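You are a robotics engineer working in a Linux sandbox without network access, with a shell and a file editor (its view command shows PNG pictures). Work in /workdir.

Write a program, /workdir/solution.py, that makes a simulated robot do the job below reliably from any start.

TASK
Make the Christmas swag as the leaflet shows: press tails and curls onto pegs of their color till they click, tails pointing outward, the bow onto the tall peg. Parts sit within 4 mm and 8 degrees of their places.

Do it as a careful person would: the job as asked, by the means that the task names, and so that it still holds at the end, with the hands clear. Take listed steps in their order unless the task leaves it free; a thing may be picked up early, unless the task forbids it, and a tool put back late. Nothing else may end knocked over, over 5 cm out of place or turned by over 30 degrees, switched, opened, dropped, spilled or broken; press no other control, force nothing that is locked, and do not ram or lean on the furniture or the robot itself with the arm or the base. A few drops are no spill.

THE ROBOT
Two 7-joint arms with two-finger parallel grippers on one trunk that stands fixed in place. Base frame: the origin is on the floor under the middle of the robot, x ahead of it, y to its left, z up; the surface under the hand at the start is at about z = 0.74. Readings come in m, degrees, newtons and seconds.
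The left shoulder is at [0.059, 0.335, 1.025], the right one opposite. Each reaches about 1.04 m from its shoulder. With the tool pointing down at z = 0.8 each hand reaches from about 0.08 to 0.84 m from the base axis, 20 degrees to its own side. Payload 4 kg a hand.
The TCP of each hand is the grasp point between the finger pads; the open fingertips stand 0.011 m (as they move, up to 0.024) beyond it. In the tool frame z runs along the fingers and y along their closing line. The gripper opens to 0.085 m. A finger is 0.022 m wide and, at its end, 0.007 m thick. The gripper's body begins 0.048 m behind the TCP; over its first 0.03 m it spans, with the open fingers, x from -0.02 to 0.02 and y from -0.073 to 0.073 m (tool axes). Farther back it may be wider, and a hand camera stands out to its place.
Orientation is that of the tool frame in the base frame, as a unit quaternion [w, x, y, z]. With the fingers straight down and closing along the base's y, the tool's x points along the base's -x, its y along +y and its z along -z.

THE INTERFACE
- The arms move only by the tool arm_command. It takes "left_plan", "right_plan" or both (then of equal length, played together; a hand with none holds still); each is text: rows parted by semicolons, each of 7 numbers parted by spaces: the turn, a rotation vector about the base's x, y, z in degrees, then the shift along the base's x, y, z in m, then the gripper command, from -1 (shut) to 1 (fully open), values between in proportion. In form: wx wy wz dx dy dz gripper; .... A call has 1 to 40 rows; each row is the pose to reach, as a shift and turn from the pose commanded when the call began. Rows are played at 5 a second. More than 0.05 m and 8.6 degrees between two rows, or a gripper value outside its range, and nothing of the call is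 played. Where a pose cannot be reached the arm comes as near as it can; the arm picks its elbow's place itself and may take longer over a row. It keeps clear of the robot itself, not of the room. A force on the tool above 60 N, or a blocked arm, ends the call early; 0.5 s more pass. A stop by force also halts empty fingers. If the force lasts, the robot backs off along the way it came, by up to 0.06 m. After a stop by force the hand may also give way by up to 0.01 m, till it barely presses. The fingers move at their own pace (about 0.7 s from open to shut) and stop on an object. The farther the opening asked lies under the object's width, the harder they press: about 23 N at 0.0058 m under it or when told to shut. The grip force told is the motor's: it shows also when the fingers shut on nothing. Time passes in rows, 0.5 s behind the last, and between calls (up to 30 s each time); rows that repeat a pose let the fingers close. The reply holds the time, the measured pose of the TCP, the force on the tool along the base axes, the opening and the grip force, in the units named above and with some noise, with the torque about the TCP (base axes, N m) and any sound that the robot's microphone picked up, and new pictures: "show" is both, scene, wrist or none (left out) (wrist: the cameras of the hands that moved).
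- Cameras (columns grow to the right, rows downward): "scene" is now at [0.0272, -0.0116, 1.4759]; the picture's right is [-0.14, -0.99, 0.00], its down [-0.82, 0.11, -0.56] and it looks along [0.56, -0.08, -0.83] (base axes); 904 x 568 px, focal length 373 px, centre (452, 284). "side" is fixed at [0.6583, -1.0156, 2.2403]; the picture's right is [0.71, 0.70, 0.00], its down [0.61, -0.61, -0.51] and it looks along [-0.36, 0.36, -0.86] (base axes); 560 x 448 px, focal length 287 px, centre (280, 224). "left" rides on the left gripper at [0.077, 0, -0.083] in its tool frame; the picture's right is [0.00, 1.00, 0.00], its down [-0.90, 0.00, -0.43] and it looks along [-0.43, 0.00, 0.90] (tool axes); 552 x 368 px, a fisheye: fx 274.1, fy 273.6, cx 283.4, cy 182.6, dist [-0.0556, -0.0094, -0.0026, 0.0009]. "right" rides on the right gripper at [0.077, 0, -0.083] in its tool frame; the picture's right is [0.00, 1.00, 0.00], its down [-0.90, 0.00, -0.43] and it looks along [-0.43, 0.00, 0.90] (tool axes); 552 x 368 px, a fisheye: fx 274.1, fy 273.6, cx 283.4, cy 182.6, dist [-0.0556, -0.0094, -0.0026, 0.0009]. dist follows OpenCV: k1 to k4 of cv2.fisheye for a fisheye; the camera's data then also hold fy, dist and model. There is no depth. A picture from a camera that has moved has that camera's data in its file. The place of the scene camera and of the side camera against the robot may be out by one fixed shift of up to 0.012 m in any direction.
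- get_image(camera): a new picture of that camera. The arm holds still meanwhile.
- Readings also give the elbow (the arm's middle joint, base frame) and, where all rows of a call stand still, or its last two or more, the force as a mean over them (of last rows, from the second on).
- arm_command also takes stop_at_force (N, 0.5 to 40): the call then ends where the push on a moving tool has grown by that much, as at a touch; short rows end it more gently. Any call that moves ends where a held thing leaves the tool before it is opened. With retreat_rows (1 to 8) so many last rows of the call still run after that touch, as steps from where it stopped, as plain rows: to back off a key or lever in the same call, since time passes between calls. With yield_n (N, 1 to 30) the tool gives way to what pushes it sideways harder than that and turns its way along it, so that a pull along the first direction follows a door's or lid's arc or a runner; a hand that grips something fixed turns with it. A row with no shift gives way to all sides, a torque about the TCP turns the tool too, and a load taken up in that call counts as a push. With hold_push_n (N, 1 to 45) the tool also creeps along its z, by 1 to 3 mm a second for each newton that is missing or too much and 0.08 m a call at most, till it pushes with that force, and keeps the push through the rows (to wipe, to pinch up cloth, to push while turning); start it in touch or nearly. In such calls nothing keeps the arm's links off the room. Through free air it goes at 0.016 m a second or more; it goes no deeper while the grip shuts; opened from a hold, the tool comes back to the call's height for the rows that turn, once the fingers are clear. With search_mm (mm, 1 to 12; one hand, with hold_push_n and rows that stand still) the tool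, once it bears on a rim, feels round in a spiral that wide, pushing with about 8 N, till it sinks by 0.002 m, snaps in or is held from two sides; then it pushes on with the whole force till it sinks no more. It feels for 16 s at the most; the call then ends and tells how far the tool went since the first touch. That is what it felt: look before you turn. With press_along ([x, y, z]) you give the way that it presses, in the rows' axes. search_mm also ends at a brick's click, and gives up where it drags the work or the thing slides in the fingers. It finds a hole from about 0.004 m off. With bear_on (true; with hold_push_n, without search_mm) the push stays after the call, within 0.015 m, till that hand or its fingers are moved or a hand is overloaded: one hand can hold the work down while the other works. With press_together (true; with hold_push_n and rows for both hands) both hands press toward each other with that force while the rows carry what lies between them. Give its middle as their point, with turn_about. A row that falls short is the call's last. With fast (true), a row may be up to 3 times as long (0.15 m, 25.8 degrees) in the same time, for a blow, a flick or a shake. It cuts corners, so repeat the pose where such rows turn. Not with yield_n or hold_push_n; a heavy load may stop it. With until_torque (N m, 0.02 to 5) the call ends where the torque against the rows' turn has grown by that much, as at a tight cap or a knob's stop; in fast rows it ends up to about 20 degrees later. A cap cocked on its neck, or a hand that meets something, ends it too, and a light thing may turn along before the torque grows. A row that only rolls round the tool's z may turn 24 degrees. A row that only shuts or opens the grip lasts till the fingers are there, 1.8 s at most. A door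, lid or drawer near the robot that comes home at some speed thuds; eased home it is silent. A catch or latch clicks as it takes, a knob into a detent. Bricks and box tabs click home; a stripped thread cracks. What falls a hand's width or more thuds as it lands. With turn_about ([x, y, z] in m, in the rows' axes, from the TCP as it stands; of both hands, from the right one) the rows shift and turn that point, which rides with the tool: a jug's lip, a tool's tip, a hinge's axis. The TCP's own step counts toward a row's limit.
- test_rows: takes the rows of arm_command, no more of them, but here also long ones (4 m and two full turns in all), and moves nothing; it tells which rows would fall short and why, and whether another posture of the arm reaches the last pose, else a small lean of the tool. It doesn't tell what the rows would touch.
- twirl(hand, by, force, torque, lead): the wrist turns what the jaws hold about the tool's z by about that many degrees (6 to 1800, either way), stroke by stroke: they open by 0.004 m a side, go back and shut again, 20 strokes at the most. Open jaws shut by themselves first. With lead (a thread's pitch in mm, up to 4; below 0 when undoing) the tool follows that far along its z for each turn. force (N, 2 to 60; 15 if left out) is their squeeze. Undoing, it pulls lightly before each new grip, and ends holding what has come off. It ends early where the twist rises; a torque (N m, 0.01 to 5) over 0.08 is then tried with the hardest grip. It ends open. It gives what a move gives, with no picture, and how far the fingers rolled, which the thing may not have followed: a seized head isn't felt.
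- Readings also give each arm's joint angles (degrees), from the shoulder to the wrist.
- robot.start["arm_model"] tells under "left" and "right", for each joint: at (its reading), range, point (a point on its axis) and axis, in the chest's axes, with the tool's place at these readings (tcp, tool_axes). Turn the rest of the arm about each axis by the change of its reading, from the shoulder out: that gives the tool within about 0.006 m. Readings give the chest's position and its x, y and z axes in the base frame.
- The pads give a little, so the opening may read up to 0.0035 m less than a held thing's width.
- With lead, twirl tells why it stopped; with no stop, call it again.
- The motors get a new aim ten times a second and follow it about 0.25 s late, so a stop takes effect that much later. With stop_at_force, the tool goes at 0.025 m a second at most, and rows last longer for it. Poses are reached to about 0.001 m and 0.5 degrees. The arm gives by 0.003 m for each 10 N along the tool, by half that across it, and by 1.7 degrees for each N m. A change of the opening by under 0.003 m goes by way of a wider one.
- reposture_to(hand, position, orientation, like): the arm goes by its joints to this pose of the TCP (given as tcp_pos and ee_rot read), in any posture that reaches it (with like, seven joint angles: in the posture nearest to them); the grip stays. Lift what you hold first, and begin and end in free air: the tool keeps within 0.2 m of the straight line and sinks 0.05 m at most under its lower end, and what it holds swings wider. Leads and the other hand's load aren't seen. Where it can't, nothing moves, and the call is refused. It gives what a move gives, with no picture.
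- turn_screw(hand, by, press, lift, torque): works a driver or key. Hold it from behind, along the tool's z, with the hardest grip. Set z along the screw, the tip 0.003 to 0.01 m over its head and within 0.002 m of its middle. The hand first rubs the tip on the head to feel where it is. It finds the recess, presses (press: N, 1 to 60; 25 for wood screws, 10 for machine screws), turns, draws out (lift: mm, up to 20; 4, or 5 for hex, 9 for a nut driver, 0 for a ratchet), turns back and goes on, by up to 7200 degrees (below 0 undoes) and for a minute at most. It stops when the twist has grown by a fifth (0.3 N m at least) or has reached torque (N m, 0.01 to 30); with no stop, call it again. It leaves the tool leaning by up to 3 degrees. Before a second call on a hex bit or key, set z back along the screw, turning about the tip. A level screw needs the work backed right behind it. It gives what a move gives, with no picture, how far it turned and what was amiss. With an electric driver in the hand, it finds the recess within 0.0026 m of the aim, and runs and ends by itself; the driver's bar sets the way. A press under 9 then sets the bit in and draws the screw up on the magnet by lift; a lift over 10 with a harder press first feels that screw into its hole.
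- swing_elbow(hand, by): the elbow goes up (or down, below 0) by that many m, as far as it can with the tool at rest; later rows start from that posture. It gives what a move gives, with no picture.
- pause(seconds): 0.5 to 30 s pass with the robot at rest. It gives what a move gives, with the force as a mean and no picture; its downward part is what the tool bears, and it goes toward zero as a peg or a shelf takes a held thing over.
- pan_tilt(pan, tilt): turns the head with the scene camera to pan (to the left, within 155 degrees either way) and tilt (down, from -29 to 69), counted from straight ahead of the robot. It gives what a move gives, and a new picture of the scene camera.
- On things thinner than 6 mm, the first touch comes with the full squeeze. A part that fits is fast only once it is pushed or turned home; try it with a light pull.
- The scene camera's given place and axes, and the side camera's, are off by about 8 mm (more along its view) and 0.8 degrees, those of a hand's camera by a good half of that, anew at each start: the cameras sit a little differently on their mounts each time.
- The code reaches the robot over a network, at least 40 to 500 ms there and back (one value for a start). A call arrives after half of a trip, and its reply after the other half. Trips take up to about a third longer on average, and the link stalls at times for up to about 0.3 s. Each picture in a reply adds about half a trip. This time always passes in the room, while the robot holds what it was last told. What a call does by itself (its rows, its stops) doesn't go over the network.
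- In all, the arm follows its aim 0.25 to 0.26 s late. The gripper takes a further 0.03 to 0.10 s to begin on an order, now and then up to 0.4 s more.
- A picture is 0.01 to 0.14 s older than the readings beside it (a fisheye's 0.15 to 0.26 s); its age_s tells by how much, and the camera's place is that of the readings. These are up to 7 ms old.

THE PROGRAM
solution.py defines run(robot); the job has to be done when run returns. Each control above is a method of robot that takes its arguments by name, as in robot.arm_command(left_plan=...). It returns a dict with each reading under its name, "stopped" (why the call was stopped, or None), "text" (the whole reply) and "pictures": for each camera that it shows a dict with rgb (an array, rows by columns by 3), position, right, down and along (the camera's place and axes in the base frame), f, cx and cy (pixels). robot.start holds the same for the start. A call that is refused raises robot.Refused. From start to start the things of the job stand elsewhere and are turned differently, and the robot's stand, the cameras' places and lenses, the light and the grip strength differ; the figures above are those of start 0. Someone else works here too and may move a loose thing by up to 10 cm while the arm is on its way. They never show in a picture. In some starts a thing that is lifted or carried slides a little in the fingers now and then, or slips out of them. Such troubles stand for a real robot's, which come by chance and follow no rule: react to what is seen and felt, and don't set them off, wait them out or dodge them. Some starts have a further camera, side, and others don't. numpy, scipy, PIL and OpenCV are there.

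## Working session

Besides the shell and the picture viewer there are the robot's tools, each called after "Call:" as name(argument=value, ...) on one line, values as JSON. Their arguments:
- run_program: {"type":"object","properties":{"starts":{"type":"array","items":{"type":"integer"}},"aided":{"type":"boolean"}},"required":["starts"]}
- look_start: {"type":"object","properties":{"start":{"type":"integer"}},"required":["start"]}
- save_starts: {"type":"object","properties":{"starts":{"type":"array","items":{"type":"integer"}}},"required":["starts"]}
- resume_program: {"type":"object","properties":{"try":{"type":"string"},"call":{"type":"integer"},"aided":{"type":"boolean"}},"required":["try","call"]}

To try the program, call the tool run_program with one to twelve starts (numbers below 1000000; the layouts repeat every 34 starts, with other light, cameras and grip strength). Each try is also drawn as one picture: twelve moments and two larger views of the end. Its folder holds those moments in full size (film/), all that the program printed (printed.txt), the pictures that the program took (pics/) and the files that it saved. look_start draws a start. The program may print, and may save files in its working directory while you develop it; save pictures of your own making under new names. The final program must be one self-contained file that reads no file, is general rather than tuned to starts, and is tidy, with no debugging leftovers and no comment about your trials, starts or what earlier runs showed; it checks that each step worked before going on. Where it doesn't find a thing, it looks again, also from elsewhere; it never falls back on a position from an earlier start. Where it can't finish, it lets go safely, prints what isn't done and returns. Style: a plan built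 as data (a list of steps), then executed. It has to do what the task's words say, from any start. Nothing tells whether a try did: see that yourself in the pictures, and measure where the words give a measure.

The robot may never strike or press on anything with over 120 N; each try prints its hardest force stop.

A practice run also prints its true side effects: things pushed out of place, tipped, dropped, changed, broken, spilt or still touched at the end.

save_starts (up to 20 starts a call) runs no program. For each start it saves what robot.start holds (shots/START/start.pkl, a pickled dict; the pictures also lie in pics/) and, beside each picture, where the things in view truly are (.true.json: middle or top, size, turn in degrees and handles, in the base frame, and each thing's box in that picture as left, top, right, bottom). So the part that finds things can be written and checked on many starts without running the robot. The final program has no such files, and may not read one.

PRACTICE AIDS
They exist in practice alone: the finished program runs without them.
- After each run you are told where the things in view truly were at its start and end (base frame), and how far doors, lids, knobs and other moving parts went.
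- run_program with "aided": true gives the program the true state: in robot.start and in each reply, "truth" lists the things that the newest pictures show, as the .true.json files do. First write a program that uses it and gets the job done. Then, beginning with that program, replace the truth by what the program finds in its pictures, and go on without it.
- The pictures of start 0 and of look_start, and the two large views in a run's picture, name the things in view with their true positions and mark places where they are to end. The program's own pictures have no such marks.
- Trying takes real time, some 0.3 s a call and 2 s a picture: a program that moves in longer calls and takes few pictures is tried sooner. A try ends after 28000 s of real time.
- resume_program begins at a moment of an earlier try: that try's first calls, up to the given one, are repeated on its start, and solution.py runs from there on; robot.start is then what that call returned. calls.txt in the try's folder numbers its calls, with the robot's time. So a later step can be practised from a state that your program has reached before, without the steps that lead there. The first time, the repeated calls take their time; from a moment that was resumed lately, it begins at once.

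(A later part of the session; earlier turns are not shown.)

```bash
cd /workdir && cat src/p2_vision.py src/p3_arms.py
```

```text
# ---------------------------------------------------------------- pictures

def hand_boxes(opening):
    """The hand as boxes in tool axes: (x from, x to, y from, y to, z from, z to)."""
    pad, tip = opening / 2, 0.024 - 0.013 * (opening / 0.085) ** 2
    finger = [(0.011, pad, pad + 0.007, tip - 0.018, tip),
              (0.011, pad, pad + 0.011, tip - 0.031, tip - 0.018),
              (0.014, pad, pad + 0.016, tip - 0.040, tip - 0.031),
              (0.014, pad, pad + 0.024, tip - 0.050, tip - 0.040),
              (0.019, 0.6 * pad + 0.0035, pad + 0.032, -0.05, tip - 0.050),
              (0.020, 0, max(pad + 0.032, 0.06), -0.09, -0.05)]
    boxes = [(-x, x, side * y0, side * y1, z0, z1) for x, y0, y1, z0, z1 in finger for side in (1, -1)]
    return boxes + [(-0.034, 0.034, -0.04, 0.04, -0.095, -0.075)]


WRIST_BOXES = [(0.055, 0.1, -0.016, 0.016, -0.125, -0.078), (-0.06, 0.06, -0.03, 0.03, -0.145, -0.105),
               (0.03, 0.072, -0.047, 0.047, -0.185, -0.14), (-0.042, 0.042, -0.042, 0.042, -0.36, -0.09)]


def box_points(box, step):
    axes = [span(box[k], box[k + 1], step) for k in (0, 2, 4)]
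    return np.concatenate([grid(*(a[[0, -1]] if k == face else a for k, a in enumerate(axes)))
                           for face in range(3)])


def features(rgb):
    """Brightness and two colour contrasts, all zero on the bare table."""
    level = np.maximum(rgb.mean(-1), 0) + 0.12
    return np.stack([0.35 * np.log(level / 1.12), 0.7 * (rgb[..., 0] - rgb[..., 1]) / level,
                     0.7 * (rgb[..., 1] - rgb[..., 2]) / level], -1)


class View:
    """One picture with its camera. A hand's view also has the tool's pose and, in tool axes, what hides the table."""

    def __init__(self, picture):
        self.given = np.eye(4)
        self.given[:3] = np.transpose([picture[key] for key in ("right", "down", "along", "position")])
        self.pose = self.given
        self.focal = np.array([picture["f"], picture.get("fy", picture["f"])])
        self.centre = np.array([picture["cx"], picture["cy"]])
        self.lens = picture["dist"] if picture.get("model") == "fisheye" else None
        self.tool, self.hidden = None, []
        self.raw = np.float32(picture["rgb"])

    @property
    def eye(self):
        return self.pose[:3, 3]

    def mask(self, hidden):
        """Mark the pixels that neither the lens's rim nor the given clouds of points cover."""
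        clear = np.ones(self.raw.shape[:2], np.uint8)
        if self.lens is not None:
            rows, columns = np.indices(clear.shape)
            clear[np.hypot(columns - self.centre[0], rows - self.centre[1]) > 0.95 * self.focal[0]] = 0
        for points in hidden:
            cv2.fillConvexPoly(clear, cv2.convexHull(np.int32(np.round(self.project(points)))), 0)
        self.clear = np.float32(cv2.erode(clear, np.ones((5, 5), np.uint8), borderValue=0))
        self.blurred = {}

    def mounted(self, mount, table):
        """Apply the correction of the camera's mount, mask the hand and balance on the table's white."""
        self.pose = self.given @ mount
        self.mask([carry(self.tool, points) for points in self.hidden])
        top = grid(span(*table[:, 0], 0.006), span(*table[:, 1], 0.006), [TABLE_Z])
        pixels = self.project(top)
        colours = self.lookup(self.raw, pixels[self.seen(pixels)])
        if len(colours) < 100:
            colours = self.raw.reshape(-1, 3)
        paleness = colours.min(1)
        self.rgb = self.raw / np.float32(np.median(colours[paleness >= np.percentile(paleness, 70)], 0) + 1)
        self.backdrop = np.ones_like(self.rgb)
        return self

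    def raster(self, points, cell, corner, size):
        """For each cell of a raster over the picture, the foremost point near it and how many cells away that is."""
        cells = np.int32(np.round((self.project(points) - corner) / cell))
        order = np.argsort(-np.linalg.norm(points - self.eye, axis=1))
        order = order[((cells[order] >= 0) & (cells[order] < size)).all(1)]
        front = np.full(size, -1)
        front[tuple(cells[order].T)] = order
        gap, nearest = ndimage.distance_transform_edt(front < 0, return_indices=True)
        return front[tuple(nearest)], gap

    def against(self, look, table):
        """The same view, in which only that counts which is over the table and differs from the known look."""
        cell = max(1.0, 0.0035 * self.focal[0] / max(self.eye[2] - TABLE_Z - 0.05, 0.08))
        size = np.int32(np.divide(self.raw.shape[1::-1], cell)) + 2
        front, gap = self.raster(look[:, :3], cell, 0, size)
        rays = self.rays(cell * np.stack(np.indices(size), -1))
        ground = self.eye[:2] + rays[..., :2] * (self.eye[2] - TABLE_Z) / np.maximum(-rays[..., 2:], 1e-3)
        known = np.dstack([np.where(ndimage.binary_closing(gap == 0)[..., None], look[front, 3:], 1.0),
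                           ((ground > table[0] + 0.006) & (ground < table[1] - 0.006)).all(-1)])
        known = cv2.warpAffine(np.float32(known).swapaxes(0, 1), cell * np.eye(2, 3), self.raw.shape[1::-1])
        view = copy.copy(self)
        view.backdrop, view.blurred = np.where(known[..., 3:] > 0.99, known[..., :3], self.rgb), {}
        return view

    def without(self, points):
        """The same view with these points, given in tool axes, masked as well."""
        view = copy.copy(self)
        view.mask([carry(self.tool, cloud) for cloud in self.hidden + [points]])
        return view

    def bent(self, angle):
        k, square = self.lens, angle * angle
        return 1 + square * (k[0] + square * (k[1] + square * (k[2] + square * k[3])))

    def project(self, points, pose=None):
        pose = self.pose if pose is None else pose
        x, y, z = pose[:3, :3].T @ np.reshape(points, (-1, 3)).T - (pose[:3, 3] @ pose[:3, :3])[:, None]
        if self.lens is None:
            scale = 1 / np.maximum(z, 1e-3)
        else:
            radius = np.sqrt(x * x + y * y) + 1e-9
            angle = np.minimum(np.arctan2(radius, z), 1.4)
            scale = angle * self.bent(angle) / radius
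        pixels = [across * scale * focal + centre for across, focal, centre in zip((x, y), self.focal, self.centre)]
        return np.stack(pixels, -1).reshape(*np.shape(points)[:-1], 2)

    def rays(self, pixels):
        flat = (pixels - self.centre) / self.focal
        reach = np.hypot(flat[..., 0], flat[..., 1]) + 1e-9
        angle = np.arctan(reach)
        if self.lens is not None:
            for _ in range(8):
                angle = reach / self.bent(np.minimum(angle, 1.4))
        local = np.concatenate([flat * (np.sin(angle) / reach)[..., None], np.cos(angle)[..., None]], -1)
        return local @ self.pose[:3, :3].T

    @staticmethod
    def lookup(image, pixels):
        flat = np.float32(pixels).reshape(-1, 2)
        padded = np.resize(flat, (len(flat) // 512 + 1, 512, 2))
        values = cv2.remap(image, padded, None, cv2.INTER_LINEAR)
        return values.reshape(-1, *image.shape[2:])[:len(flat)].reshape(*pixels.shape[:-1], *image.shape[2:])

    def seen(self, pixels):
        return self.lookup(self.clear, pixels) > 0.99

    def slant(self, points):
        """How far from straight down the camera looks at these points, in degrees."""
        away = points - self.eye
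        return np.degrees(np.arctan2(np.hypot(away[..., 0], away[..., 1]), -away[..., 2]))

    def feature_image(self, blur):
        """The picture's features less the backdrop's, after a blur (in pixels) that takes nothing from the hand."""
        blur = max(0.5, round(blur * 2) / 2)
        if blur not in self.blurred:
            share = cv2.GaussianBlur(self.clear, (0, 0), blur)[..., None] + 1e-3
            shown, known = (features(cv2.GaussianBlur(image * self.clear[..., None], (0, 0), blur) / share)
                            for image in (self.rgb, self.backdrop))
            self.blurred[blur] = shown - known
        return self.blurred[blur]


# ---------------------------------------------------------------- matching looks to pictures

def standardised(samples):
    samples = samples - np.einsum("npc->nc", samples)[:, None] / samples.shape[1]
    return samples / (np.sqrt(np.einsum("npc,npc->n", samples, samples) / samples[0].size)[:, None, None] + 1e-6)


class Template:
    """How a thing at a pose should appear in one view, kept as points that ride with the thing."""

    def __init__(self, name, pose, view, blur, margin=None):
        grain = 0.0007 if blur < 0.001 else 0.0013 if blur < 0.003 else 0.0025
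        look = look_of(name, grain)
        points = carry(pose, look[:, :3])
        depth = np.linalg.norm(points - view.eye, axis=1)
        pixels_per_m = view.focal[0] / np.median(depth)
        cell = max(1.0, 1.4 * grain * pixels_per_m)
        self.view, self.blur = view, blur * pixels_per_m
        margin = (0.002 + 2 * blur if margin is None else margin) * pixels_per_m / cell
        pixels = view.project(points).clip(-100, np.add(view.raw.shape[1::-1], 100))
        corner = pixels.min(0) - (margin + 3) * cell
        size = np.int32((pixels.max(0) - corner) / cell + margin) + 4
        front, gap = view.raster(points, cell, corner, size)
        behind = view.lookup(view.backdrop, (corner + cell * np.stack(np.indices(size), -1))
                             .clip(0, np.subtract(view.raw.shape[1::-1], 1)))
        before = np.where(ndimage.binary_closing(gap == 0)[..., None], look[front, 3:], behind)
        shown, known = (features(cv2.GaussianBlur(np.float32(image), (0, 0), np.hypot(self.blur, 0.7) / cell))
                        for image in (before, behind))
        kept = np.argwhere(gap <= margin)
        kept = kept[::1 + len(kept) // (3000 if blur < 0.0015 else 1000)]
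        rays = view.rays(kept * cell + corner)
        self.points = carry(np.linalg.inv(pose), view.eye + rays * depth[front[tuple(kept.T)], None])
        self.expected = (shown - known)[tuple(kept.T)]

    def as_seen(self, pose):
        """Expect from now on just what the picture shows of the thing at this pose."""
        found, seen = self.observed(carry(pose, self.points))
        self.points, self.expected = self.points[seen], found[seen]
        return self

    def observed(self, points):
        pixels = self.view.project(points)
        return self.view.lookup(self.view.feature_image(self.blur), pixels), self.view.seen(pixels)

    def scores(self, poses):
        """How well picture and template agree at each pose (1 at best), and the share that is in sight."""
        found, seen = self.observed(carry_each(poses, self.points))
        weight = seen[..., None] / (seen.sum(1)[:, None, None] + 1e-6)
        found_mean, own_mean = (weight * found).sum(1), (weight * self.expected).sum(1)
        found, own = found - found_mean[:, None], self.expected - own_mean[:, None]
        spread = (weight * (found ** 2 + own ** 2)).sum((1, 2)) + 0.5 * ((found_mean - own_mean) ** 2).sum(1)
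        return 2 * (weight * found * own).sum((1, 2)) / (spread + 1e-6), seen.mean(1)

    def misfits(self, poses):
        """For each pose, the differences between picture and template where the first pose leaves it in sight."""
        used = self.observed(carry(poses[0], self.points))[1]
        if used.sum() < 30:
            return np.empty((len(poses), 0, 3))
        pixels = self.view.project(carry_each(poses, self.points[used]))
        found = self.view.lookup(self.view.feature_image(self.blur), pixels)
        return standardised(found) - standardised(self.expected[None, used])


def on_table(pose):
    """The ways in which a thing can move on the table: x and y in mm, the turn in degrees."""
    place = shift(*pose[:3, 3])
    return lambda v: shift(v[0] / 1000, v[1] / 1000) @ place @ turn(z=v[2]) @ np.linalg.inv(place) @ pose


def in_space(pose):
    """All the ways in which a thing can move: shifts in mm, and turns in degrees about a point inside it."""
    place = shift(*carry(pose, (0.01, 0, 0.035)))
    return lambda v: shift(*v[:3] / 1000) @ place @ turn(*v[3:]) @ np.linalg.inv(place) @ pose


def in_fingers(pose):
    """The ways in which a thing can slide between the pads: along the tool's x and z in mm, tilt and turn."""
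    return lambda v: shift(v[0] / 1000, 0, v[1] / 1000) @ turn(y=v[2]) @ pose @ turn(z=v[3])


def align(templates, moved, stiffness, rounds=8):
    """The values for which the pose moved(values) makes the templates fit their pictures best.

    The stiffness holds each value to zero where the pictures say little about it.
    """
    values, probes = np.zeros(len(stiffness)), 0.5 * np.eye(len(stiffness))
    for _ in range(rounds):
        poses = np.array([moved(trial) for trial in [values, *(values + probes), *(values - probes)]])
        error, *others = np.concatenate([template.misfits(poses) for template in templates], 1)
        weight = 1 / np.sqrt(1 + (error ** 2).sum(1, keepdims=True) / 2)
        slopes = (np.subtract(others[:len(values)], others[len(values):]) * weight).reshape(len(values), -1)
        step = -np.linalg.solve(slopes @ slopes.T + np.diag(stiffness),
                                slopes @ (error * weight).ravel() + stiffness * values)
        values = values + np.clip(1.3 * step, -5, 5)
        if abs(step).max() < 0.1:
            break
    return values


def settle(name, pose, views, blurs, margin=None, free=False):
    """Refine a thing's pose, on the table or free in space, coarse to fine. Returns pose, score and share in sight."""
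    for blur in blurs:
        templates = [Template(name, pose, view, blur, margin) for view in views]
        moved = in_space(pose) if free else on_table(pose)
        pose = moved(align(templates, moved, [0.05] * (6 if free else 3)))
    scores, shares = np.transpose([np.ravel(t.scores(pose[None])) for t in templates])
    return pose, scores @ shares / (shares.sum() + 1e-6), shares.max()


def locate_peg(view, colour, expected):
    """Where this view shows the foot of a peg that is expected at about that pose, or None."""
    pose = expected
    for blur in (0.002, 0.0007):
        template = Template(colour, pose, view, blur, margin=0.002 + blur if colour == "tall" else 0.0)
        pose = shift(*align([template], lambda v: shift(*v / 1000) @ pose, [0.05] * 2) / 1000) @ pose
    return pose[:3, 3] if template.scores(pose[None])[0][0] > 0.5 and apart(pose, expected) < 0.012 else None


class Finder:
    """Searches a top view made from a picture for one look, at all places and headings."""

    def __init__(self, name, rest, cell=0.004, size=128, headings=range(0, 360, 10)):
        self.name, self.rest, self.cell, self.size, self.headings = name, rest, cell, size, list(headings)
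        look = placed(look_of(name, 0.0013), rest)
        look = look[np.argsort(look[:, 2])]
        above = np.ones((2 * size, 2 * size, 3), np.float32)
        above[tuple(np.int32(2 * look[:, :2] / cell + size + 0.5).T)] = look[:, 3:]
        own = features(cv2.GaussianBlur(above, (0, 0), 1.7))
        own = np.dstack([own, ndimage.binary_dilation(above.min(2) < 0.95, iterations=4)]).astype(np.float32)
        turned = []
        for angle in self.headings:
            warp = cv2.getRotationMatrix2D((size, size), angle, 0.5) - [[0, 0, size // 2], [0, 0, size // 2]]
            turned.append(cv2.warpAffine(own, warp, (size, size)))
        self.spectra = np.conj(fft.rfft2(np.fft.ifftshift(turned, (1, 2)), axes=(1, 2)))
        self.energy, self.height = (turned[0][..., :3] ** 2).sum(), TABLE_Z + np.median(look[:, 2])

    def candidates(self, view, middle, table, least):
        """The poses round middle at which the match peaks above least, best first."""
        offsets = (np.arange(self.size) - self.size // 2) * self.cell
        places = grid(middle[0] + offsets, middle[1] + offsets, [self.height]).reshape(self.size, self.size, 3)
        pixels = view.project(places)
        beyond = view.eye + (places - view.eye) * (TABLE_Z - view.eye[2]) / (self.height - view.eye[2])
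        seen = view.seen(pixels)
        inside = seen & ((beyond[..., :2] > table[0]) & (beyond[..., :2] < table[1])).all(-1)
        found = view.lookup(view.feature_image(0.9 * self.cell * view.focal[0] / (view.eye[2] - self.height)), pixels)
        light = ndimage.grey_closing(np.where(inside, found[..., 0], -0.3), size=int(0.1 / self.cell))
        found[..., 0] -= np.maximum(ndimage.uniform_filter(light, 9), -0.25)
        found *= np.where(inside | seen & (np.hypot(found[..., 1], found[..., 2]) > 0.12), 1, 0)[..., None]
        spectrum = fft.rfft2(np.float32(np.dstack([found, (found ** 2).sum(-1)])), axes=(0, 1)) * self.spectra
        score = 2 * fft.irfft2(spectrum[..., :3].sum(-1)) / (fft.irfft2(spectrum[..., 3]) + self.energy)
        best = score.max(0)
        peaks = np.argwhere((best == ndimage.maximum_filter(best, 9)) & (best > least))
        return [shift(*places[i, j, :2], TABLE_Z) @ turn(z=self.headings[score[:, i, j].argmax()]) @ self.rest
                for i, j in sorted(peaks, key=lambda peak: -best[tuple(peak)])]


def find_table(views, fronts, rights):
    """The table's corners, from the steps in brightness at its front and right edges."""
    def best_edge(places, along, axes):
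        points = grid(places, along, [TABLE_Z])[:, axes].reshape(len(places), len(along), 3)
        inward = np.array([0.006, 0, 0])[axes]
        steps = 0
        for view in views:
            light = np.log(view.raw.mean(-1) + 10)
            inner, outer = view.project(points + inward), view.project(points - inward)
            step = np.clip(view.lookup(light, inner) - view.lookup(light, outer), 0, 0.7)
            steps = steps + (step * (view.seen(inner) & view.seen(outer))).sum(1)
        return places[ndimage.gaussian_filter1d(steps, 3).argmax()]

    front = best_edge(span(*fronts, 0.002), span(rights[0], rights[1] + 1, 0.004), [0, 1, 2])
    right = best_edge(span(*rights, 0.002), span(front, front + TABLE_SIZE[0], 0.004), [1, 0, 2])
    return np.array([front, right]) + [[0, 0], TABLE_SIZE]


def find_leaflet(view, table):
    """The leaflet stands at the back of the table and faces the robot. Returns its pose and score."""
    x, y = table[1, 0] - 0.23, table[:, 1].mean()
    template = Template("leaflet", shift(x, y, TABLE_Z), view, 0.012, margin=0.0)
    poses = np.array([shift(x + dx, y + dy, TABLE_Z) @ turn(z=angle) for dx, dy, angle in
                      grid(span(-0.075, 0.075, 0.015), span(-0.21, 0.21, 0.015), span(-12, 12, 6))])
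    best = np.concatenate([template.scores(some)[0] for some in np.array_split(poses, 10)]).argmax()
    return settle("leaflet", poses[best], [view], (0.008, 0.004), margin=0.0)[:2]


def find_frame(view, filled, table):
    """The pose and score of the frame, with the parts that it bears."""
    finder = Finder(filled, np.eye(4), cell=0.008, size=144, headings=range(0, 360, 6))
    poses = finder.candidates(view, table.mean(0), table, 0.1)[:2]
    fits = [settle(filled, pose @ turn(z=flip), [view], (0.008, 0.004))[:2] for pose in poses for flip in (0, 180)]
    return max(fits, key=lambda fit: fit[1], default=(None, 0))


def fit_mount(sights, frame):
    """The camera's mount and the frame's pose that best explain sights: (view, point of the frame, pixel)."""
    moved = on_table(frame)

    def misfit(values):
        mount, pose = shift(*values[:3] / 1000) @ turn(*values[3:6]), moved(values[6:])
        return np.concatenate([view.project(carry(pose, point), view.given @ mount) - pixel
                               for view, point, pixel in sights])

    fit = least_squares(misfit, np.zeros(9), loss="soft_l1", f_scale=0.5)
    return shift(*fit.x[:3] / 1000) @ turn(*fit.x[3:6]), moved(fit.x[6:]), np.sqrt(np.mean(fit.fun ** 2))
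# ---------------------------------------------------------------- the arms

DOWN = turn(y=180)
UPPER_ARM, FOREARM, WRIST, LINK_RADIUS = 0.421, 0.314, 0.31, 0.06
WIDEST = 0.085
PARKED_JOINTS = [0, 15, 0, 60, 0, 55, 0]


class Setback(Exception):
    """Something did not go as planned; the text says what."""


def poses_of(stances):
    """A stance is x, y, z, yaw, lean and roll. At zero angles the fingers point down."""
    stances = np.atleast_2d(stances)
    poses = np.tile(np.eye(4), (len(stances), 1, 1))
    poses[:, :3, :3] = Rotation.from_euler("ZYX", stances[:, 3:], degrees=True).as_matrix()
    poses[:, :3, 3] = stances[:, :3]
    return poses @ DOWN


def stances_of(poses):
    poses = np.reshape(poses, (-1, 4, 4))
    return np.c_[poses[:, :3, 3], Rotation.from_matrix((poses @ DOWN)[:, :3, :3]).as_euler("ZYX", degrees=True)]


def line_through(stances, stride=0.04, swing=7.0):
    """Evenly spaced stances from the first one, which is left out, through all the others."""
    pieces = []
    for start, end in zip(stances, stances[1:]):
        count = max(np.linalg.norm((end - start)[:3]) / stride, np.linalg.norm((end - start)[3:]) / swing, 1)
        pieces.append(np.linspace(start, end, int(np.ceil(count)) + 1)[1:])
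    return np.concatenate(pieces)


class Arm:
    """One arm: where it is, what it can reach and how it is moved."""

    def __init__(self, robot, name):
        self.robot, self.name = robot, name
        self.side = 1 if name == "left" else -1
        self.shoulder = np.add(robot.start["chest position"], robot.start["arm_model"][name]["point"][1])
        self.read(robot.start)
        self.camera = np.linalg.inv(self.tool) @ View(robot.start["pictures"][name]).given
        self.mount = np.eye(4)
        self.asked, self.heard, self.hold = self.opening, "", None
        self.park = np.array([0.7, self.side * 0.38, 1.3, self.side * 180, 50, 0])
        self.spoilt = np.empty((0, 6))

    def read(self, reply, yaw=None):
        """Take in a reply. The hand's yaw is counted nearest to yaw, else as the last joint suggests."""
        w, x, y, z = reply[self.name + "_ee_rot"]
        self.tool = shift(*reply[self.name + "_tcp_pos"])
        self.tool[:3, :3] = Rotation.from_quat([x, y, z, w]).as_matrix()
        self.opening, self.joints = reply[self.name + "_grip_width"], reply[self.name + "_joint angles"]
        self.elbow = np.array(reply[self.name + "_elbow"])
        self.aim, self.stance = self.tool, stances_of(self.tool)[0]
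        if yaw is None:
            yaw = self.stance[3] + self.side * (180 - self.joints[6] - self.twists(self.stance)[0])
        self.stance[3] = yaw + wrapped(self.stance[3] - yaw)

    # What the arm can do.

    def wrists(self, stances):
        poses = poses_of(stances)
        return poses[:, :3, 3] - WRIST * poses[:, :3, 2] - self.shoulder

    def twists(self, stances):
        """How far the hand is turned against the arm; 180 degrees is the middle of its range."""
        wrists = self.wrists(stances)
        return self.side * (np.atleast_2d(stances)[:, 3] - np.degrees(np.arctan2(wrists[:, 1], wrists[:, 0])))

    def in_range(self, stances):
        """The same stances with their yaw counted within the wrist's range."""
        stances = np.array(stances, float, ndmin=2)
        stances[:, 3] += self.side * 360 * np.ceil((5 - self.twists(stances)) / 360)
        return stances

    def elbows(self, stances, swivel):
        """The elbow from the shoulder, when it is swung outward from its highest place by swivel degrees."""
        wrists = self.wrists(stances)
        reach = np.linalg.norm(wrists, axis=1, keepdims=True)
        along = wrists / reach
        outward = unit(self.side * np.cross([0, 0, 1], along))
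        near = (UPPER_ARM ** 2 - FOREARM ** 2 + reach ** 2) / (2 * reach)
        swivel = np.radians(swivel).reshape(-1, 1)
        across = self.side * np.cross(along, outward) * np.cos(swivel) + outward * np.sin(swivel)
        return along * near + across * np.sqrt(np.maximum(UPPER_ARM ** 2 - near ** 2, 0))

    def widest_elbows(self, stances):
        """The arm swings its elbow outward as the hand twists toward the low end of its range."""
        return self.shoulder + self.elbows(stances, np.interp(self.twists(stances), [20, 240], [50, 5]))

    def strain(self, stances, wall):
        """A cost for each stance, infinite where the arm cannot take it or its elbow might meet the wall.

        The elbow has to stay ahead of the shoulder: an upper arm that passes the upright winds up the shoulder.
        """
        wrists, twists, lean = self.wrists(stances), self.twists(stances), np.atleast_2d(stances)[:, 4]
        reach = np.linalg.norm(wrists, axis=1)
        elbows = self.elbows(stances, 0)
        bend = angle_between(wrists - elbows, poses_of(stances)[:, :3, 2])
        ahead = (elbows[:, :2] * unit(wrists[:, :2])).sum(1)
        across = np.linalg.norm((wrists + (0, 2 * self.shoulder[1], 0))[:, :2], axis=1)
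        cost = (np.interp(twists, [0, 40, 100, 260, 320, 365], [6, 1, 0, 0, 0.5, 5])
                + np.interp(reach, [0.25, 0.29, 0.7, 0.727], [1.5, 0, 0, 1])
                + np.interp(ahead, [0.05, 0.11], [1.5, 0])
                + np.interp(lean, [-60, -20, 0, 20, 60], [8, 1.2, 0, 0.6, 4]))
        possible = ((reach > 0.252) & (reach < 0.727) & (bend < 110) & (ahead > 0.05) & (across > 0.26)
                    & (abs(twists - 183) < 182) & (abs(lean) < 66)
                    & (self.widest_elbows(stances)[:, 1] < wall - LINK_RADIUS - 0.015))
        return np.where(possible, cost, np.inf)

    # Moving it.

    def play(self, stances, **options):
        """Play stances as the rows of one call. True if they ran to their end, False at a touch."""
        poses = poses_of(stances)
        turns = Rotation.from_matrix(poses[:, :3, :3] @ self.aim[:3, :3].T).as_rotvec(degrees=True)
        rows = np.c_[turns, poses[:, :3, 3] - self.aim[:3, 3], np.full(len(poses), 2 * self.asked / WIDEST - 1)]
        plan = "; ".join(" ".join(f"{value:.5f}" for value in row) for row in rows)
        self.reply = self.robot.arm_command(**{self.name + "_plan": plan}, **options)
        self.read(self.reply, (stances[0][3] + stances[-1][3]) / 2)
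        self.heard += str(self.reply.get("heard", ""))
        stopped = self.reply["stopped"]
        if self.hold and ("left the tool" in str(stopped) or self.opening < 0.5 * self.hold.width):
            lost, self.hold = self.hold, None
            raise Setback(f"the {lost.name} slipped out of the fingers")
        if stopped and "as much as was asked" not in stopped:
            raise Setback(stopped)
        short = re.search(r"out of reach\D*(\d+)", self.reply["text"])
        if short and not stopped:
            self.aim = poses[min(int(short[1]), len(poses)) - 1]
            raise Setback(f"the {self.name} arm fell short")
        return not stopped

    def follow(self, stances):
        for first in range(0, len(stances), 20):
            self.play(stances[first:first + 20])

    def straight(self, pose, stride=0.02, touch=None):
        """Go straight to a pose near by; with touch, only until the push has grown by that many N."""
        goal = stances_of(pose)[0]
        goal[3] = self.stance[3] + wrapped(goal[3] - self.stance[3])
        stances = line_through([self.stance, goal], stride)
        if touch is None:
            return self.follow(stances)
        return all(self.play(stances[first:first + 36], stop_at_force=touch) for first in range(0, len(stances), 36))

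    def fingers(self, opening):
        self.asked = min(opening, WIDEST)
        self.play([self.stance] * 4)

    def hidden(self):
        return [box_points(box, 0.01) for box in hand_boxes(self.opening)]

    def outlook(self):
        """The hand's camera in tool axes, with the hand and its load masked."""
        view = View(self.robot.start["pictures"][self.name])
        view.pose = self.camera @ self.mount
        view.mask(self.hidden() + ([self.hold.bulk] if self.hold else []))
        return view

    def picture(self):
        self.play([self.stance] * 2, show="wrist")
        view = View(self.reply["pictures"][self.name])
        view.tool, view.hidden = view.given @ np.linalg.inv(self.camera), self.hidden()
        return view

    def raise_elbow(self):
        """Bring the elbow back up if it has drifted farther out than the plans allow for."""
        if self.side * (self.elbow - self.widest_elbows(self.stance)[0])[1] > 0.02:
            self.read(self.robot.swing_elbow(hand=self.name, by=0.1), self.stance[3])

    def unwind(self):
        """Go by the joints to the easy posture in which the arm waits, high over its side of the table."""
        self.straight(shift(z=max(0.0, 1.06 - self.stance[2])) @ self.tool, 0.04)
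        pose = poses_of(self.park)[0]
        x, y, z, w = Rotation.from_matrix(pose[:3, :3]).as_quat().tolist()
        self.read(self.robot.reposture_to(hand=self.name, position=pose[:3, 3].tolist(),
                                          orientation=[w, x, y, z], like=PARKED_JOINTS))
```

```bash
cd /workdir && cat src/p4_world.py
```

```text
# ---------------------------------------------------------------- parts and ways to grip them

# A grip is the tool's pose in the part's axes. With a skew, the hand comes from the side by so many
# degrees and the part rights itself between the pads: good enough to fetch it out of a corner.
Grip = namedtuple("Grip", "pose width cost skew", defaults=[0])
Kind = namedtuple("Kind", [
    "bulk", "middle", "radius",
    "spread",    # how much wider than the part the fingers open
    "turns",     # the turns about its axis with which it may sit on a peg
    "least",     # the lowest score at which it counts as seen
    "grips",
    "rests",     # the attitudes in which it lies on a bare table, upright first
    "tumbles",   # attitudes in which it may lean on other things
    "rightings"  # tilts from which it falls upright when it is let go
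])


def tail_grips():
    """Across the socket's tube, with the pads just short of the ribbon: from above, or from behind and below.

    A yaw of 180 puts the hand's camera on the ribbon's side, from where it sees the tail slide.
    """
    above = [Grip(shift(0.003, 0, 0.028) @ turn(y=lean) @ shift(-0.011, 0, 0.005 + 0.00026 * max(0, -lean))
                  @ turn(z=yaw) @ DOWN, 0.016, (180 - yaw) / 45 + max(0, lean) / 40 + abs(skew) / 6, skew)
             for lean in range(-40, 41, 10) for yaw in (0, 180) for skew in (0, 10, -10, 20, -20, 30, -30)]
    below = [Grip(shift(z=0.012) @ turn(y=lean) @ shift(z=0.0145) @ turn(z=yaw) @ DOWN, 0.016, 1.0)
             for lean in (*range(-210, -120, 15), *range(-120, -89, 5)) for yaw in (0, 180)]
    return above + below


def curl_grips():
    """Round the rolls: at their top, or at their middle from the side."""
    return [Grip(shift(z=np.interp(abs(lean), [0, 45, 75], [0.072, 0.06, 0.052])) @ turn(z=yaw) @ turn(y=lean)
                 @ shift(z=np.interp(abs(lean), [15, 75], [0, 0.006])) @ DOWN, 0.052, abs(wrapped(yaw, 90)) / 150)
            for lean in range(-120, 121, 15) for yaw in range(0, 360, 15)]


def bow_grips():
    """By the topmost loop, along it or across it."""
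    return [Grip(shift(z=0.083) @ turn(z=yaw) @ turn(y=lean) @ shift(z=0.015 + 0.00015 * abs(lean)) @ DOWN,
                 0.022 if yaw % 180 else 0.030, 0.5 if yaw % 180 else 0.0)
            for lean in range(-40, 41, 10) for yaw in range(0, 360, 90)]


def tipped(tilts, sides):
    return [turn(y=angle) @ turn(z=side) for angle in tilts for side in sides]


TAIL = Kind(TAIL_BULK, (0.043, 0, 0.02), 0.062, 0.024, (0,), 0.6, tail_grips(),
            [np.eye(4), turn(y=169)], tipped((40, 90, 135), range(0, 360, 45)), (0, 40, 50, 58))
CURL = Kind(CURL_BULK, (0, 0, 0.045), 0.03, 0.014, (0, 90, 180, 270), 0.55, curl_grips(),
            [np.eye(4), turn(y=90)], tipped((30, 60, 90, 120, 150, 180), (0, 45, 135)), (0,))
BOW = Kind(BOW_BULK, (0, 0, 0.05), 0.077, 0.022, (0,), 0.6, bow_grips(),
           [np.eye(4)], tipped((25, 50), range(0, 360, 45)), (0,))
KINDS = {"dotted tail": TAIL, "striped tail": TAIL, "jute curl": CURL, "red curl": CURL, "bow": BOW}


def laid(kind, attitude):
    """The pose in which a part, turned so, touches the level of the origin and has its middle above it."""
    return shift(*-carry(attitude, kind.middle)[:2], -carry(attitude, kind.bulk)[:, 2].min()) @ attitude


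@dataclass(eq=False)
class Part:
    """A loose part; slant and score belong to the picture that gave its pose."""
    name: str
    pose: np.ndarray
    slant: float = 90.0
    score: float = 0.0

    @property
    def kind(self):
        return KINDS[self.name]

    @property
    def middle(self):
        return carry(self.pose, self.kind.middle)

    @property
    def bulk(self):
        return carry(self.pose, self.kind.bulk)

    @property
    def sure(self):
        return self.score > self.kind.least + 0.15

    def overlaps(self, other):
        return np.linalg.norm((self.middle - other.middle)[:2]) < 0.6 * (self.kind.radius + other.kind.radius)

    def coincides(self, other):
        return np.linalg.norm(self.middle - other.middle) < 0.025


@dataclass
class Hold:
    """A part in the fingers: its pose in tool axes and how it looked when it was gripped."""
    name: str
    pose: np.ndarray
    width: float
    imprint: list = None

    @property
    def bulk(self):
        return carry(self.pose, KINDS[self.name].bulk[::7])

    def learn(self, view):
        """Take the first look at the part in the fingers, whose pads have centred and aligned its axis.

        Where the part's look says too little about how it sits, later pictures are compared with this one.
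        """
        axis = self.pose[:3, 2]
        self.pose = turn(*np.degrees(np.cross(axis, unit(axis * (1, 0, 1))))) @ self.pose
        self.pose[1, 3] = 0
        kind, pose = KINDS[self.name], view.tool @ self.pose
        if kind is BOW or kind is TAIL and self.pose[0, 0] > 0.5 and self.pose[2, 2] < -0.5:
            self.follow(view)
        else:
            self.imprint = [Template(self.name, pose, view, blur, margin=0.0).as_seen(pose) for blur in (0.003, 0.0009)]

    def follow(self, view):
        """Find how the part sits in the fingers by now. False if it cannot be made out."""
        pose = self.pose
        for stage, blur in enumerate((0.004, 0.002, 0.0009)):
            if self.imprint:
                template = self.imprint[stage > 0]
                template.view = view
            else:
                template = Template(self.name, view.tool @ pose, view, blur, margin=0.0)
            slid = in_fingers(pose)
            pose = slid(align([template], lambda values: view.tool @ slid(values), [1, 1, 0.3, 0.3]))
        before, after = template.scores(view.tool @ np.array([self.pose, pose]))[0]
        if after > max(0.45, before + 0.02):
            self.pose = pose
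        return max(before, after) > 0.45


@lru_cache(None)
def hand_bulk(opening):
    return np.concatenate([box_points(box, 0.005) for box in hand_boxes(opening)]
                          + [box_points(box, 0.011) for box in WRIST_BOXES])


class Terrain:
    """The height of all that stands on or by the table, widened by each of a few margins."""
    CELL, CORNER, SHAPE = 0.002, np.array([-0.1, -1.1]), np.array([650, 1100])
    MARGINS = np.array([0.002, 0.004, 0.008, 0.014, 0.024])

    def __init__(self, points, table):
        self.heights = np.full(self.SHAPE, TABLE_Z, np.float32)
        np.maximum.at(self.heights.ravel(), self.cells(points), np.float32(points[:, 2]))
        self.wall = table[1, 1] + WALL_GAP
        back, left = np.unravel_index(self.cells(table[1] + WALL_GAP - 0.008), self.SHAPE)
        self.heights[back:], self.heights[:, left:] = 2, 2
        layers = [self.heights]
        for size in 2 * np.int32(np.round(np.diff(self.MARGINS, prepend=0) / self.CELL)) + 1:
            layers.append(cv2.dilate(layers[-1], cv2.getStructuringElement(cv2.MORPH_ELLIPSE, (size, size))))
        self.widened = [layer.ravel() for layer in layers[1:]]

    def cells(self, points):
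        rows, columns = (np.int32((points[..., k] - self.CORNER[k]) / self.CELL).clip(0, self.SHAPE[k] - 1)
                         for k in (0, 1))
        return rows * self.SHAPE[1] + columns

    def room(self, poses, bulk, above=0.004):
        """For each pose, the widest margin that the bulk keeps to all sides while it stays above everything."""
        points = np.transpose(np.float32(poses[:, :3, :3]) @ np.float32(bulk.T) + np.float32(poses[:, :3, 3:]),
                              (0, 2, 1))
        cells, floors = self.cells(points), points[..., 2] - above
        close = np.nonzero(self.widened[-1][cells] >= floors)
        room = np.full(len(poses), self.MARGINS[-1])
        for narrower, layer in zip([*self.MARGINS[-2::-1], 0], self.widened[::-1]):
            room[close[0][layer[cells[close]] >= floors[close]]] = narrower
        return room

    def hides(self, eye, points):
        along = points[:, None] + np.linspace(0.03, 0.7, 30)[:, None] * (eye - points)[:, None]
        return (self.heights.ravel()[self.cells(along)] > along[..., 2] + 0.012).any(1)


# ---------------------------------------------------------------- what is where

def gap_between(points, others):
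    """How near two clouds of points come to each other, seen from above."""
    return cKDTree(others[:, :2]).query(points[:, :2])[0].min()


class Scene:
    """The table, the leaflet, the frame with its filled pegs and the loose parts, as last seen."""

    def __init__(self, table, leaflet, frame):
        self.table, self.leaflet, self.frame = table, leaflet, frame
        self.filled, self.loose, self.bare_frame = (), [], look_of((), 0.0025)
        self.finders = [Finder(name, laid(kind, rest)) for name, kind in KINDS.items() for rest in kind.rests]

    def seat(self, peg):
        return self.frame @ seat_of(peg)

    def part_on(self, peg):
        return Part(PART_FOR[peg.colour], self.seat(peg))

    def seated(self):
        return [self.part_on(peg) for peg in self.filled]

    def free_pegs(self):
        return [peg for peg in PEGS if peg not in self.filled]

    def terrain(self, *without):
        """All obstacles but the given parts and pegs."""
        bulks = [carry(self.leaflet, LEAFLET_BULK), carry(self.frame, FRAME_BULK)]
        bulks += [part.bulk for part in self.loose + self.seated() if part not in without]
        bulks += [carry(self.seat(peg), PIN_BULK) for peg in self.free_pegs() if peg not in without]
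        return Terrain(np.concatenate(bulks), self.table)

    def on_frame(self, part):
        """Whether the part's lowest points are over the frame."""
        low = part.bulk[part.bulk[:, 2] < part.bulk[:, 2].min() + 0.004]
        return gap_between(low, carry(self.frame, FRAME_BULK[::5])) < 0.003

    def stands_free(self, part):
        return part.sure and tilt(part.pose) < 1 and abs(part.pose[2, 3] - TABLE_Z) < 0.001 and not self.on_frame(part)

    def blockers(self, peg):
        """The loose parts that lie on the frame or leave no room for the peg's part and the fingers."""
        seat = self.part_on(peg)
        return [part for part in self.loose if self.on_frame(part) or gap_between(part.bulk[::9], seat.bulk[::9]) < 0.008
                or gap_between(part.bulk[::9], seat.pose[None, :3, 3]) < 0.045]

    def free_spots(self, kind, terrain):
        """Places on the table with room for a part and clear of all seats, the roomiest first."""
        free = np.zeros(terrain.SHAPE, np.uint8)
        rows, columns = np.unravel_index(terrain.cells(self.table), terrain.SHAPE)
        free[rows[0]:rows[1], columns[0]:columns[1]] = 1
        free[terrain.heights > TABLE_Z + 0.002] = 0
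        for peg in self.free_pegs():
            seat = self.part_on(peg)
            free.ravel()[terrain.cells(np.concatenate([seat.bulk, carry(seat.pose, PEG_ROOM)]))] = 0
        room, spots = cv2.distanceTransform(free, cv2.DIST_L2, 5) * terrain.CELL, []
        while len(spots) < 20 and room.max() > kind.radius + 0.015:
            cell = np.unravel_index(room.argmax(), room.shape)
            spots.append(shift(*terrain.CORNER + np.multiply(cell, terrain.CELL), TABLE_Z))
            cv2.circle(room, (int(cell[1]), int(cell[0])), 45, 0, -1)
        return spots

    def learn_frame(self, views):
        """Take the colours of the bare frame from pictures of it."""
        flat = frame_outline(0.0025, 0.012)
        own = np.c_[flat, np.full(len(flat), 0.005)]
        points, colours = carry(self.frame, own), []
        for view in views:
            pixels = view.project(points)
            poor = ~view.seen(pixels) | (view.slant(points) > 55)
            colours.append(np.ma.array(view.lookup(view.rgb, pixels), mask=np.repeat(poor, 3)))
        self.bare_frame = np.c_[own, np.ma.median(np.ma.stack(colours), 0).filled(0.7)]

    def backed(self, view, parts=()):
        """The view against the frame, the parts that it bears and the given loose ones."""
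        looks = [placed(look_of(part.name, 0.0025), part.pose) for part in [*self.seated(), *parts]]
        return view.against(np.concatenate([placed(self.bare_frame, self.frame), *looks]), self.table)

    @staticmethod
    def sighting(name, pose, views, blurs=(0.004, 0.002), free=False):
        pose, score, share = settle(name, pose, views, blurs, free=free)
        part = Part(name, pose, score=score if share > 0.6 else 0.0)
        part.slant = views[0].slant(part.middle)
        return part

    @staticmethod
    def in_view(part, view):
        return view.slant(part.middle) < 40 and view.seen(view.project(part.bulk[::50])).mean() > 0.85

    def observe(self, view):
        """Bring the list of loose parts up to date with one picture."""
        checked = [part for part in self.loose if self.in_view(part, view)]
        backed = self.backed(view)
        for part in checked:
            seen = self.sighting(part.name, part.pose, [backed])
            if seen.score < part.kind.least - 0.15:
                self.loose.remove(part)
            elif seen.slant <= part.slant or apart(seen.pose, part.pose) > 0.008 or not seen.sure:
                part.pose, part.slant, part.score = seen.pose, seen.slant, seen.score
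        sure = [part for part in checked if part.sure and part in self.loose]
        backed, needed = self.backed(view, sure), {PART_FOR[peg.colour] for peg in self.free_pegs()}
        sightings = [self.sighting(finder.name, pose, [backed]) for finder in self.finders if finder.name in needed
                     for pose in finder.candidates(backed, view.eye, self.table, 0.35)[:6]
                     if self.in_view(Part(finder.name, pose), view)]
        for seen in sorted(sightings, key=lambda part: -part.score):
            self.enter(seen, sure)

    def enter(self, seen, apart_from, allowance=0.0):
        """Put a sighting in the place of what was known there, if it is better; it may touch the parts named."""
        rivals = [part for part in self.loose if part.coincides(seen) or part.overlaps(seen) and part not in apart_from]
        if (seen.score > max([seen.kind.least - allowance] + [part.score for part in rivals])
                and not any(seen.coincides(part) for part in self.seated())):
            self.loose = [part for part in self.loose if part not in rivals] + [seen]

    def oddities(self, view, least):
        """The places in view whose colour nothing known explains, the oddest first."""
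        view, offsets = self.backed(view, self.loose), span(-0.2, 0.2, 0.005)
        places = grid(view.eye[0] + offsets, view.eye[1] + offsets, [TABLE_Z + 0.025]).reshape(len(offsets), -1, 3)
        pixels, by_leaflet = view.project(places), carry(np.linalg.inv(self.leaflet), places)
        odd = view.lookup(view.feature_image(0.008 * view.focal[0] / (view.eye[2] - TABLE_Z)), pixels)
        odd = np.linalg.norm(odd * (0.5, 1, 1), axis=-1) * view.seen(pixels) * (view.slant(places) < 33)
        odd[(by_leaflet[..., 0] > 0) & (abs(by_leaflet[..., 1]) < 0.22)] = 0
        peaks = (odd == ndimage.maximum_filter(odd, 21)) & (odd > least)
        return list(places[peaks][np.argsort(-odd[peaks])])

    def identify(self, names, point, views):
        """Enter the part near point that explains the views best, however it lies. The first view is from above."""
        known = [part for part in self.loose if part.sure]
        views = [self.backed(view, known) for view in views]
        resting, guesses = [], []
        for name in names:
            kind = KINDS[name]
            for index, attitude in enumerate(kind.rests + kind.tumbles):
                poses = Finder(name, laid(kind, attitude), size=80).candidates(views[0], point, self.table, 0.2)
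                for pose in [pose for pose in poses if np.hypot(*(Part(name, pose).middle - point)[:2]) < 0.075][:2]:
                    if index < len(kind.rests):
                        resting.append(self.sighting(name, pose, views))
                    sight = views[0].eye - Part(name, pose).middle
                    raised = np.array([shift(*sight * height / sight[2]) @ pose for height in span(0, 0.08, 0.01)])
                    scores = sum(Template(name, raised[3], view, 0.005).scores(raised)[0] for view in views)
                    guesses.append((scores.max(), name, raised[scores.argmax()]))
        leaning = [self.sighting(name, pose, views, (0.005, 0.003, 0.002), free=True)
                   for _, name, pose in sorted(guesses, key=lambda guess: -guess[0])[:6]]
        resting = [part for part in resting if not self.on_frame(part)]
        if leaning:
            self.enter(max(resting + leaning, key=lambda part: part.score + 0.04 * (part in resting)), known, 0.1)

    def named(self, name):
        return [part for part in self.loose if part.name == name]

    def successor(self, part):
        """The loose part of the same name that is now where this one was, or None."""
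        near = [other for other in self.named(part.name) if apart(shift(*other.middle), shift(*part.middle)) < 0.05]
        return min(near, key=lambda other: np.linalg.norm(other.middle - part.middle), default=None)

    def shortage(self):
        """The names of the parts that are still needed but not known."""
        needed = Counter(PART_FOR[peg.colour] for peg in self.free_pegs())
        return needed - Counter(part.name for part in self.loose)

    def pegs_in(self, view):
        """The free pegs that this view should show, and where it shows them (None if it does not)."""
        terrain, rim = self.terrain(*PEGS), lathe([(0.014, DISC_Z), (0.014, DISC_Z + 0.001)], 0.006)
        places = {}
        for peg in self.free_pegs():
            pose = self.frame @ shift(peg.x, peg.y)
            outline = carry(pose, rim)
            if (view.slant(pose[:3, 3]) < 48 and view.seen(view.project(outline)).all()
                    and not terrain.hides(view.eye, outline).any()):
                places[peg] = locate_peg(view, peg.colour, pose)
        return places

    def follow_frame(self, view, focus):
        """Fit the frame to the free pegs in view, those near the focus peg (if any) above all.

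        True if the pegs are about where they were, False if not, None if too few are in view to tell.
        """
        places = self.pegs_in(view)
        if focus not in places and len(places) < (2 if focus else 3):
            return None
        seen = {peg: place for peg, place in places.items() if place is not None}
        if len(seen) <= 0.5 * len(places):
            return False
        own = np.array([(peg.x, peg.y, 0) for peg in seen])
        away = np.linalg.norm(own - (focus.x, focus.y, 0), axis=1, keepdims=True) if focus else 0.2
        moved = on_table(self.frame)

        def misfit(values):
            return np.r_[((carry(moved(values), own) - list(seen.values())) / (0.0004 + 0.003 * away)).ravel(), values[2]]

        self.frame = moved(least_squares(misfit, np.zeros(3), loss="soft_l1").x)
        return True


# ---------------------------------------------------------------- planning

CARRY_Z = TABLE_Z + 0.115
RELEASE = 0.008
Transfer = namedtuple("Transfer", "cost arm grip goal")
NO_TRANSFER = Transfer(np.inf, None, None, None)


def cost_of(transfer):
    return transfer.cost


def load_of(arm):
    """The hand and what it holds, as points in tool axes."""
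    hand = hand_bulk(round(max(arm.opening, arm.asked), 3))
    return hand if arm.hold is None else np.concatenate([hand, arm.hold.bulk])


def lifted(stances, load):
    """The stances, raised as far as it takes to bring the load over all parts."""
    stances = np.array(stances, float, ndmin=2)
    stances[:, 2] += np.maximum(0, CARRY_Z - stances[:, 2] - (poses_of(stances)[:, 2, :3] @ load.T).min(1))
    return stances


def approach(grip):
    """The tool's pose, in the part's axes, in which the fingers close."""
    return shift(z=0.022 + 0.0004 * abs(grip.skew)) @ turn(x=grip.skew) @ shift(z=-0.022) @ grip.pose


class Access:
    """What it costs an arm to take each of the grips on a part at one pose: to let go, or with a spread to pick up.

    The room round the hand is costly to check, so it is added to a grip's cost only on demand.
    """

    def __init__(self, arm, grips, pose, terrain, spread=None, surcharge=0.0):
        self.arm, self.grips, self.pose, self.terrain = arm, grips, pose, terrain
        self.hands = pose @ np.array([approach(grip) if spread and grip.skew else grip.pose for grip in grips])
        self.widths = np.array([grip.width + (spread or RELEASE) for grip in grips])
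        stances = arm.in_range(stances_of(self.hands))
        self.yaws, self.checked = stances[:, 3], np.zeros(len(grips), bool)
        self.costs = (surcharge + np.maximum(*(arm.strain(stances + (0, 0, z, 0, 0, 0), terrain.wall) for z in (0, 0.12)))
                      + np.where(abs(stances[:, 5]) > 40, np.inf, abs(stances[:, 5]) / 30)
                      + 3 * (abs(stances[:, None] - arm.spoilt) < (0.01, 0.01, 0.01, 20, 8, 8)).all(2).sum(1))
        if spread:
            self.costs += [grip.cost for grip in grips]

    def check(self, indices):
        indices = indices[~self.checked[indices] & np.isfinite(self.costs[indices])]
        for width in set(self.widths[indices]):
            some = indices[self.widths[indices] == width]
            room = self.terrain.room(self.hands[some], hand_bulk(width))
            self.costs[some] += np.where(room > 0, np.interp(room, self.terrain.MARGINS, [4, 2, 0.8, 0.3, 0]), np.inf)
        self.checked[indices] = True
        return self


def best_transfer(picks, goals):
    """The cheapest way in which one arm, with one grip, serves one of the picks and one of the goals."""
    best = NO_TRANSFER
    for pick in picks:
        for goal in [goal for goal in goals if goal.arm is pick.arm]:
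            while True:
                totals = pick.costs + goal.costs + abs(pick.yaws - goal.yaws) / 400
                order = np.argsort(totals)[:12]
                order = order[totals[order] < best.cost]
                if not len(order):
                    break
                if pick.checked[order[0]] and goal.checked[order[0]]:
                    best = Transfer(totals[order[0]], pick.arm, pick.grips[order[0]], goal.pose)
                    break
                pick.check(order)
                goal.check(order)
    return best


def find_route(arm, goal, terrain):
    """Stances that lead from where the arm is to goal, over everything: straight if may be, else by a hub."""
    load = load_of(arm)
    start, end = lifted([arm.stance, goal], load)
    ways = [[start, end]]
    for x, y in grid([0.38, 0.48, 0.58], arm.side * span(-0.1, 0.5, 0.1)):
        first, middle, last = lifted([(x, y, 0.9, yaw, 0, 0) for yaw in np.linspace(start[3], end[3], 3)], load)
        ways += [[start, middle, end], [start, first, last, end]]
    least = min(0.014, *terrain.room(poses_of([start, end]), load, 0.012))
    for route in sorted((lifted(line_through(way), load) for way in ways), key=len):
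        if (np.isfinite(arm.strain(route[:-1], terrain.wall)).all()
                and terrain.room(poses_of(route), load, 0.012).min() >= least):
            return line_through([arm.stance, start, *route, goal], 0.049, 8.0)
    raise Setback(f"no free way for the {arm.name} hand")


def find_viewpoint(arm, point, radius, terrain, near, height=0.24, slant=0, bearing=None):
    """A stance like near from which the hand's camera sees a ball of this radius at about this slant and bearing."""
    load, outlook = load_of(arm), arm.outlook()
    offsets = span(-0.18, 0.18, 0.03)
    choices = grid(point[0] + offsets, point[1] + offsets, [TABLE_Z + height],
                   near[3] + np.array([0, 25, -25, 60, -60, 120, -120, 180]), [near[4], 0, 13, 26, 40], [0])
    choices[:, :3] -= poses_of(choices)[:, :3, :3] @ arm.camera[:3, 3]
    choices = arm.in_range(choices)
    costs = arm.strain(choices, terrain.wall) / 2 + abs(choices - near)[:, 3:5].sum(1) / 80
    choices, costs = lifted(choices[np.isfinite(costs)], load[::5]), costs[np.isfinite(costs)]
    poses = poses_of(choices)
    lines = point - (poses @ arm.camera)[:, :3, 3]
    pixels = outlook.project(((point - poses[:, :3, 3])[:, None] @ poses[:, :3, :3])[:, 0])
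    leeway = outlook.lookup(cv2.distanceTransform(np.uint8(outlook.clear), cv2.DIST_L2, 5), pixels)
    costs += np.maximum(0, outlook.focal[0] * radius / np.linalg.norm(lines, axis=1) + 14 - leeway) / 6
    if bearing is None:
        costs += abs(angle_between(lines, np.array([0, 0, -1])) - slant) / 8
    else:
        costs += angle_between(lines, -(turn(z=bearing) @ turn(y=slant))[:3, 2]) / 6
    for index in np.argsort(costs)[:400]:
        if np.isfinite(arm.strain(choices[index], terrain.wall)[0]) and terrain.room(poses[[index]], load, 0.012) >= 0.014:
            return choices[index]
    raise Setback(f"no viewpoint for the {arm.name} hand")
```

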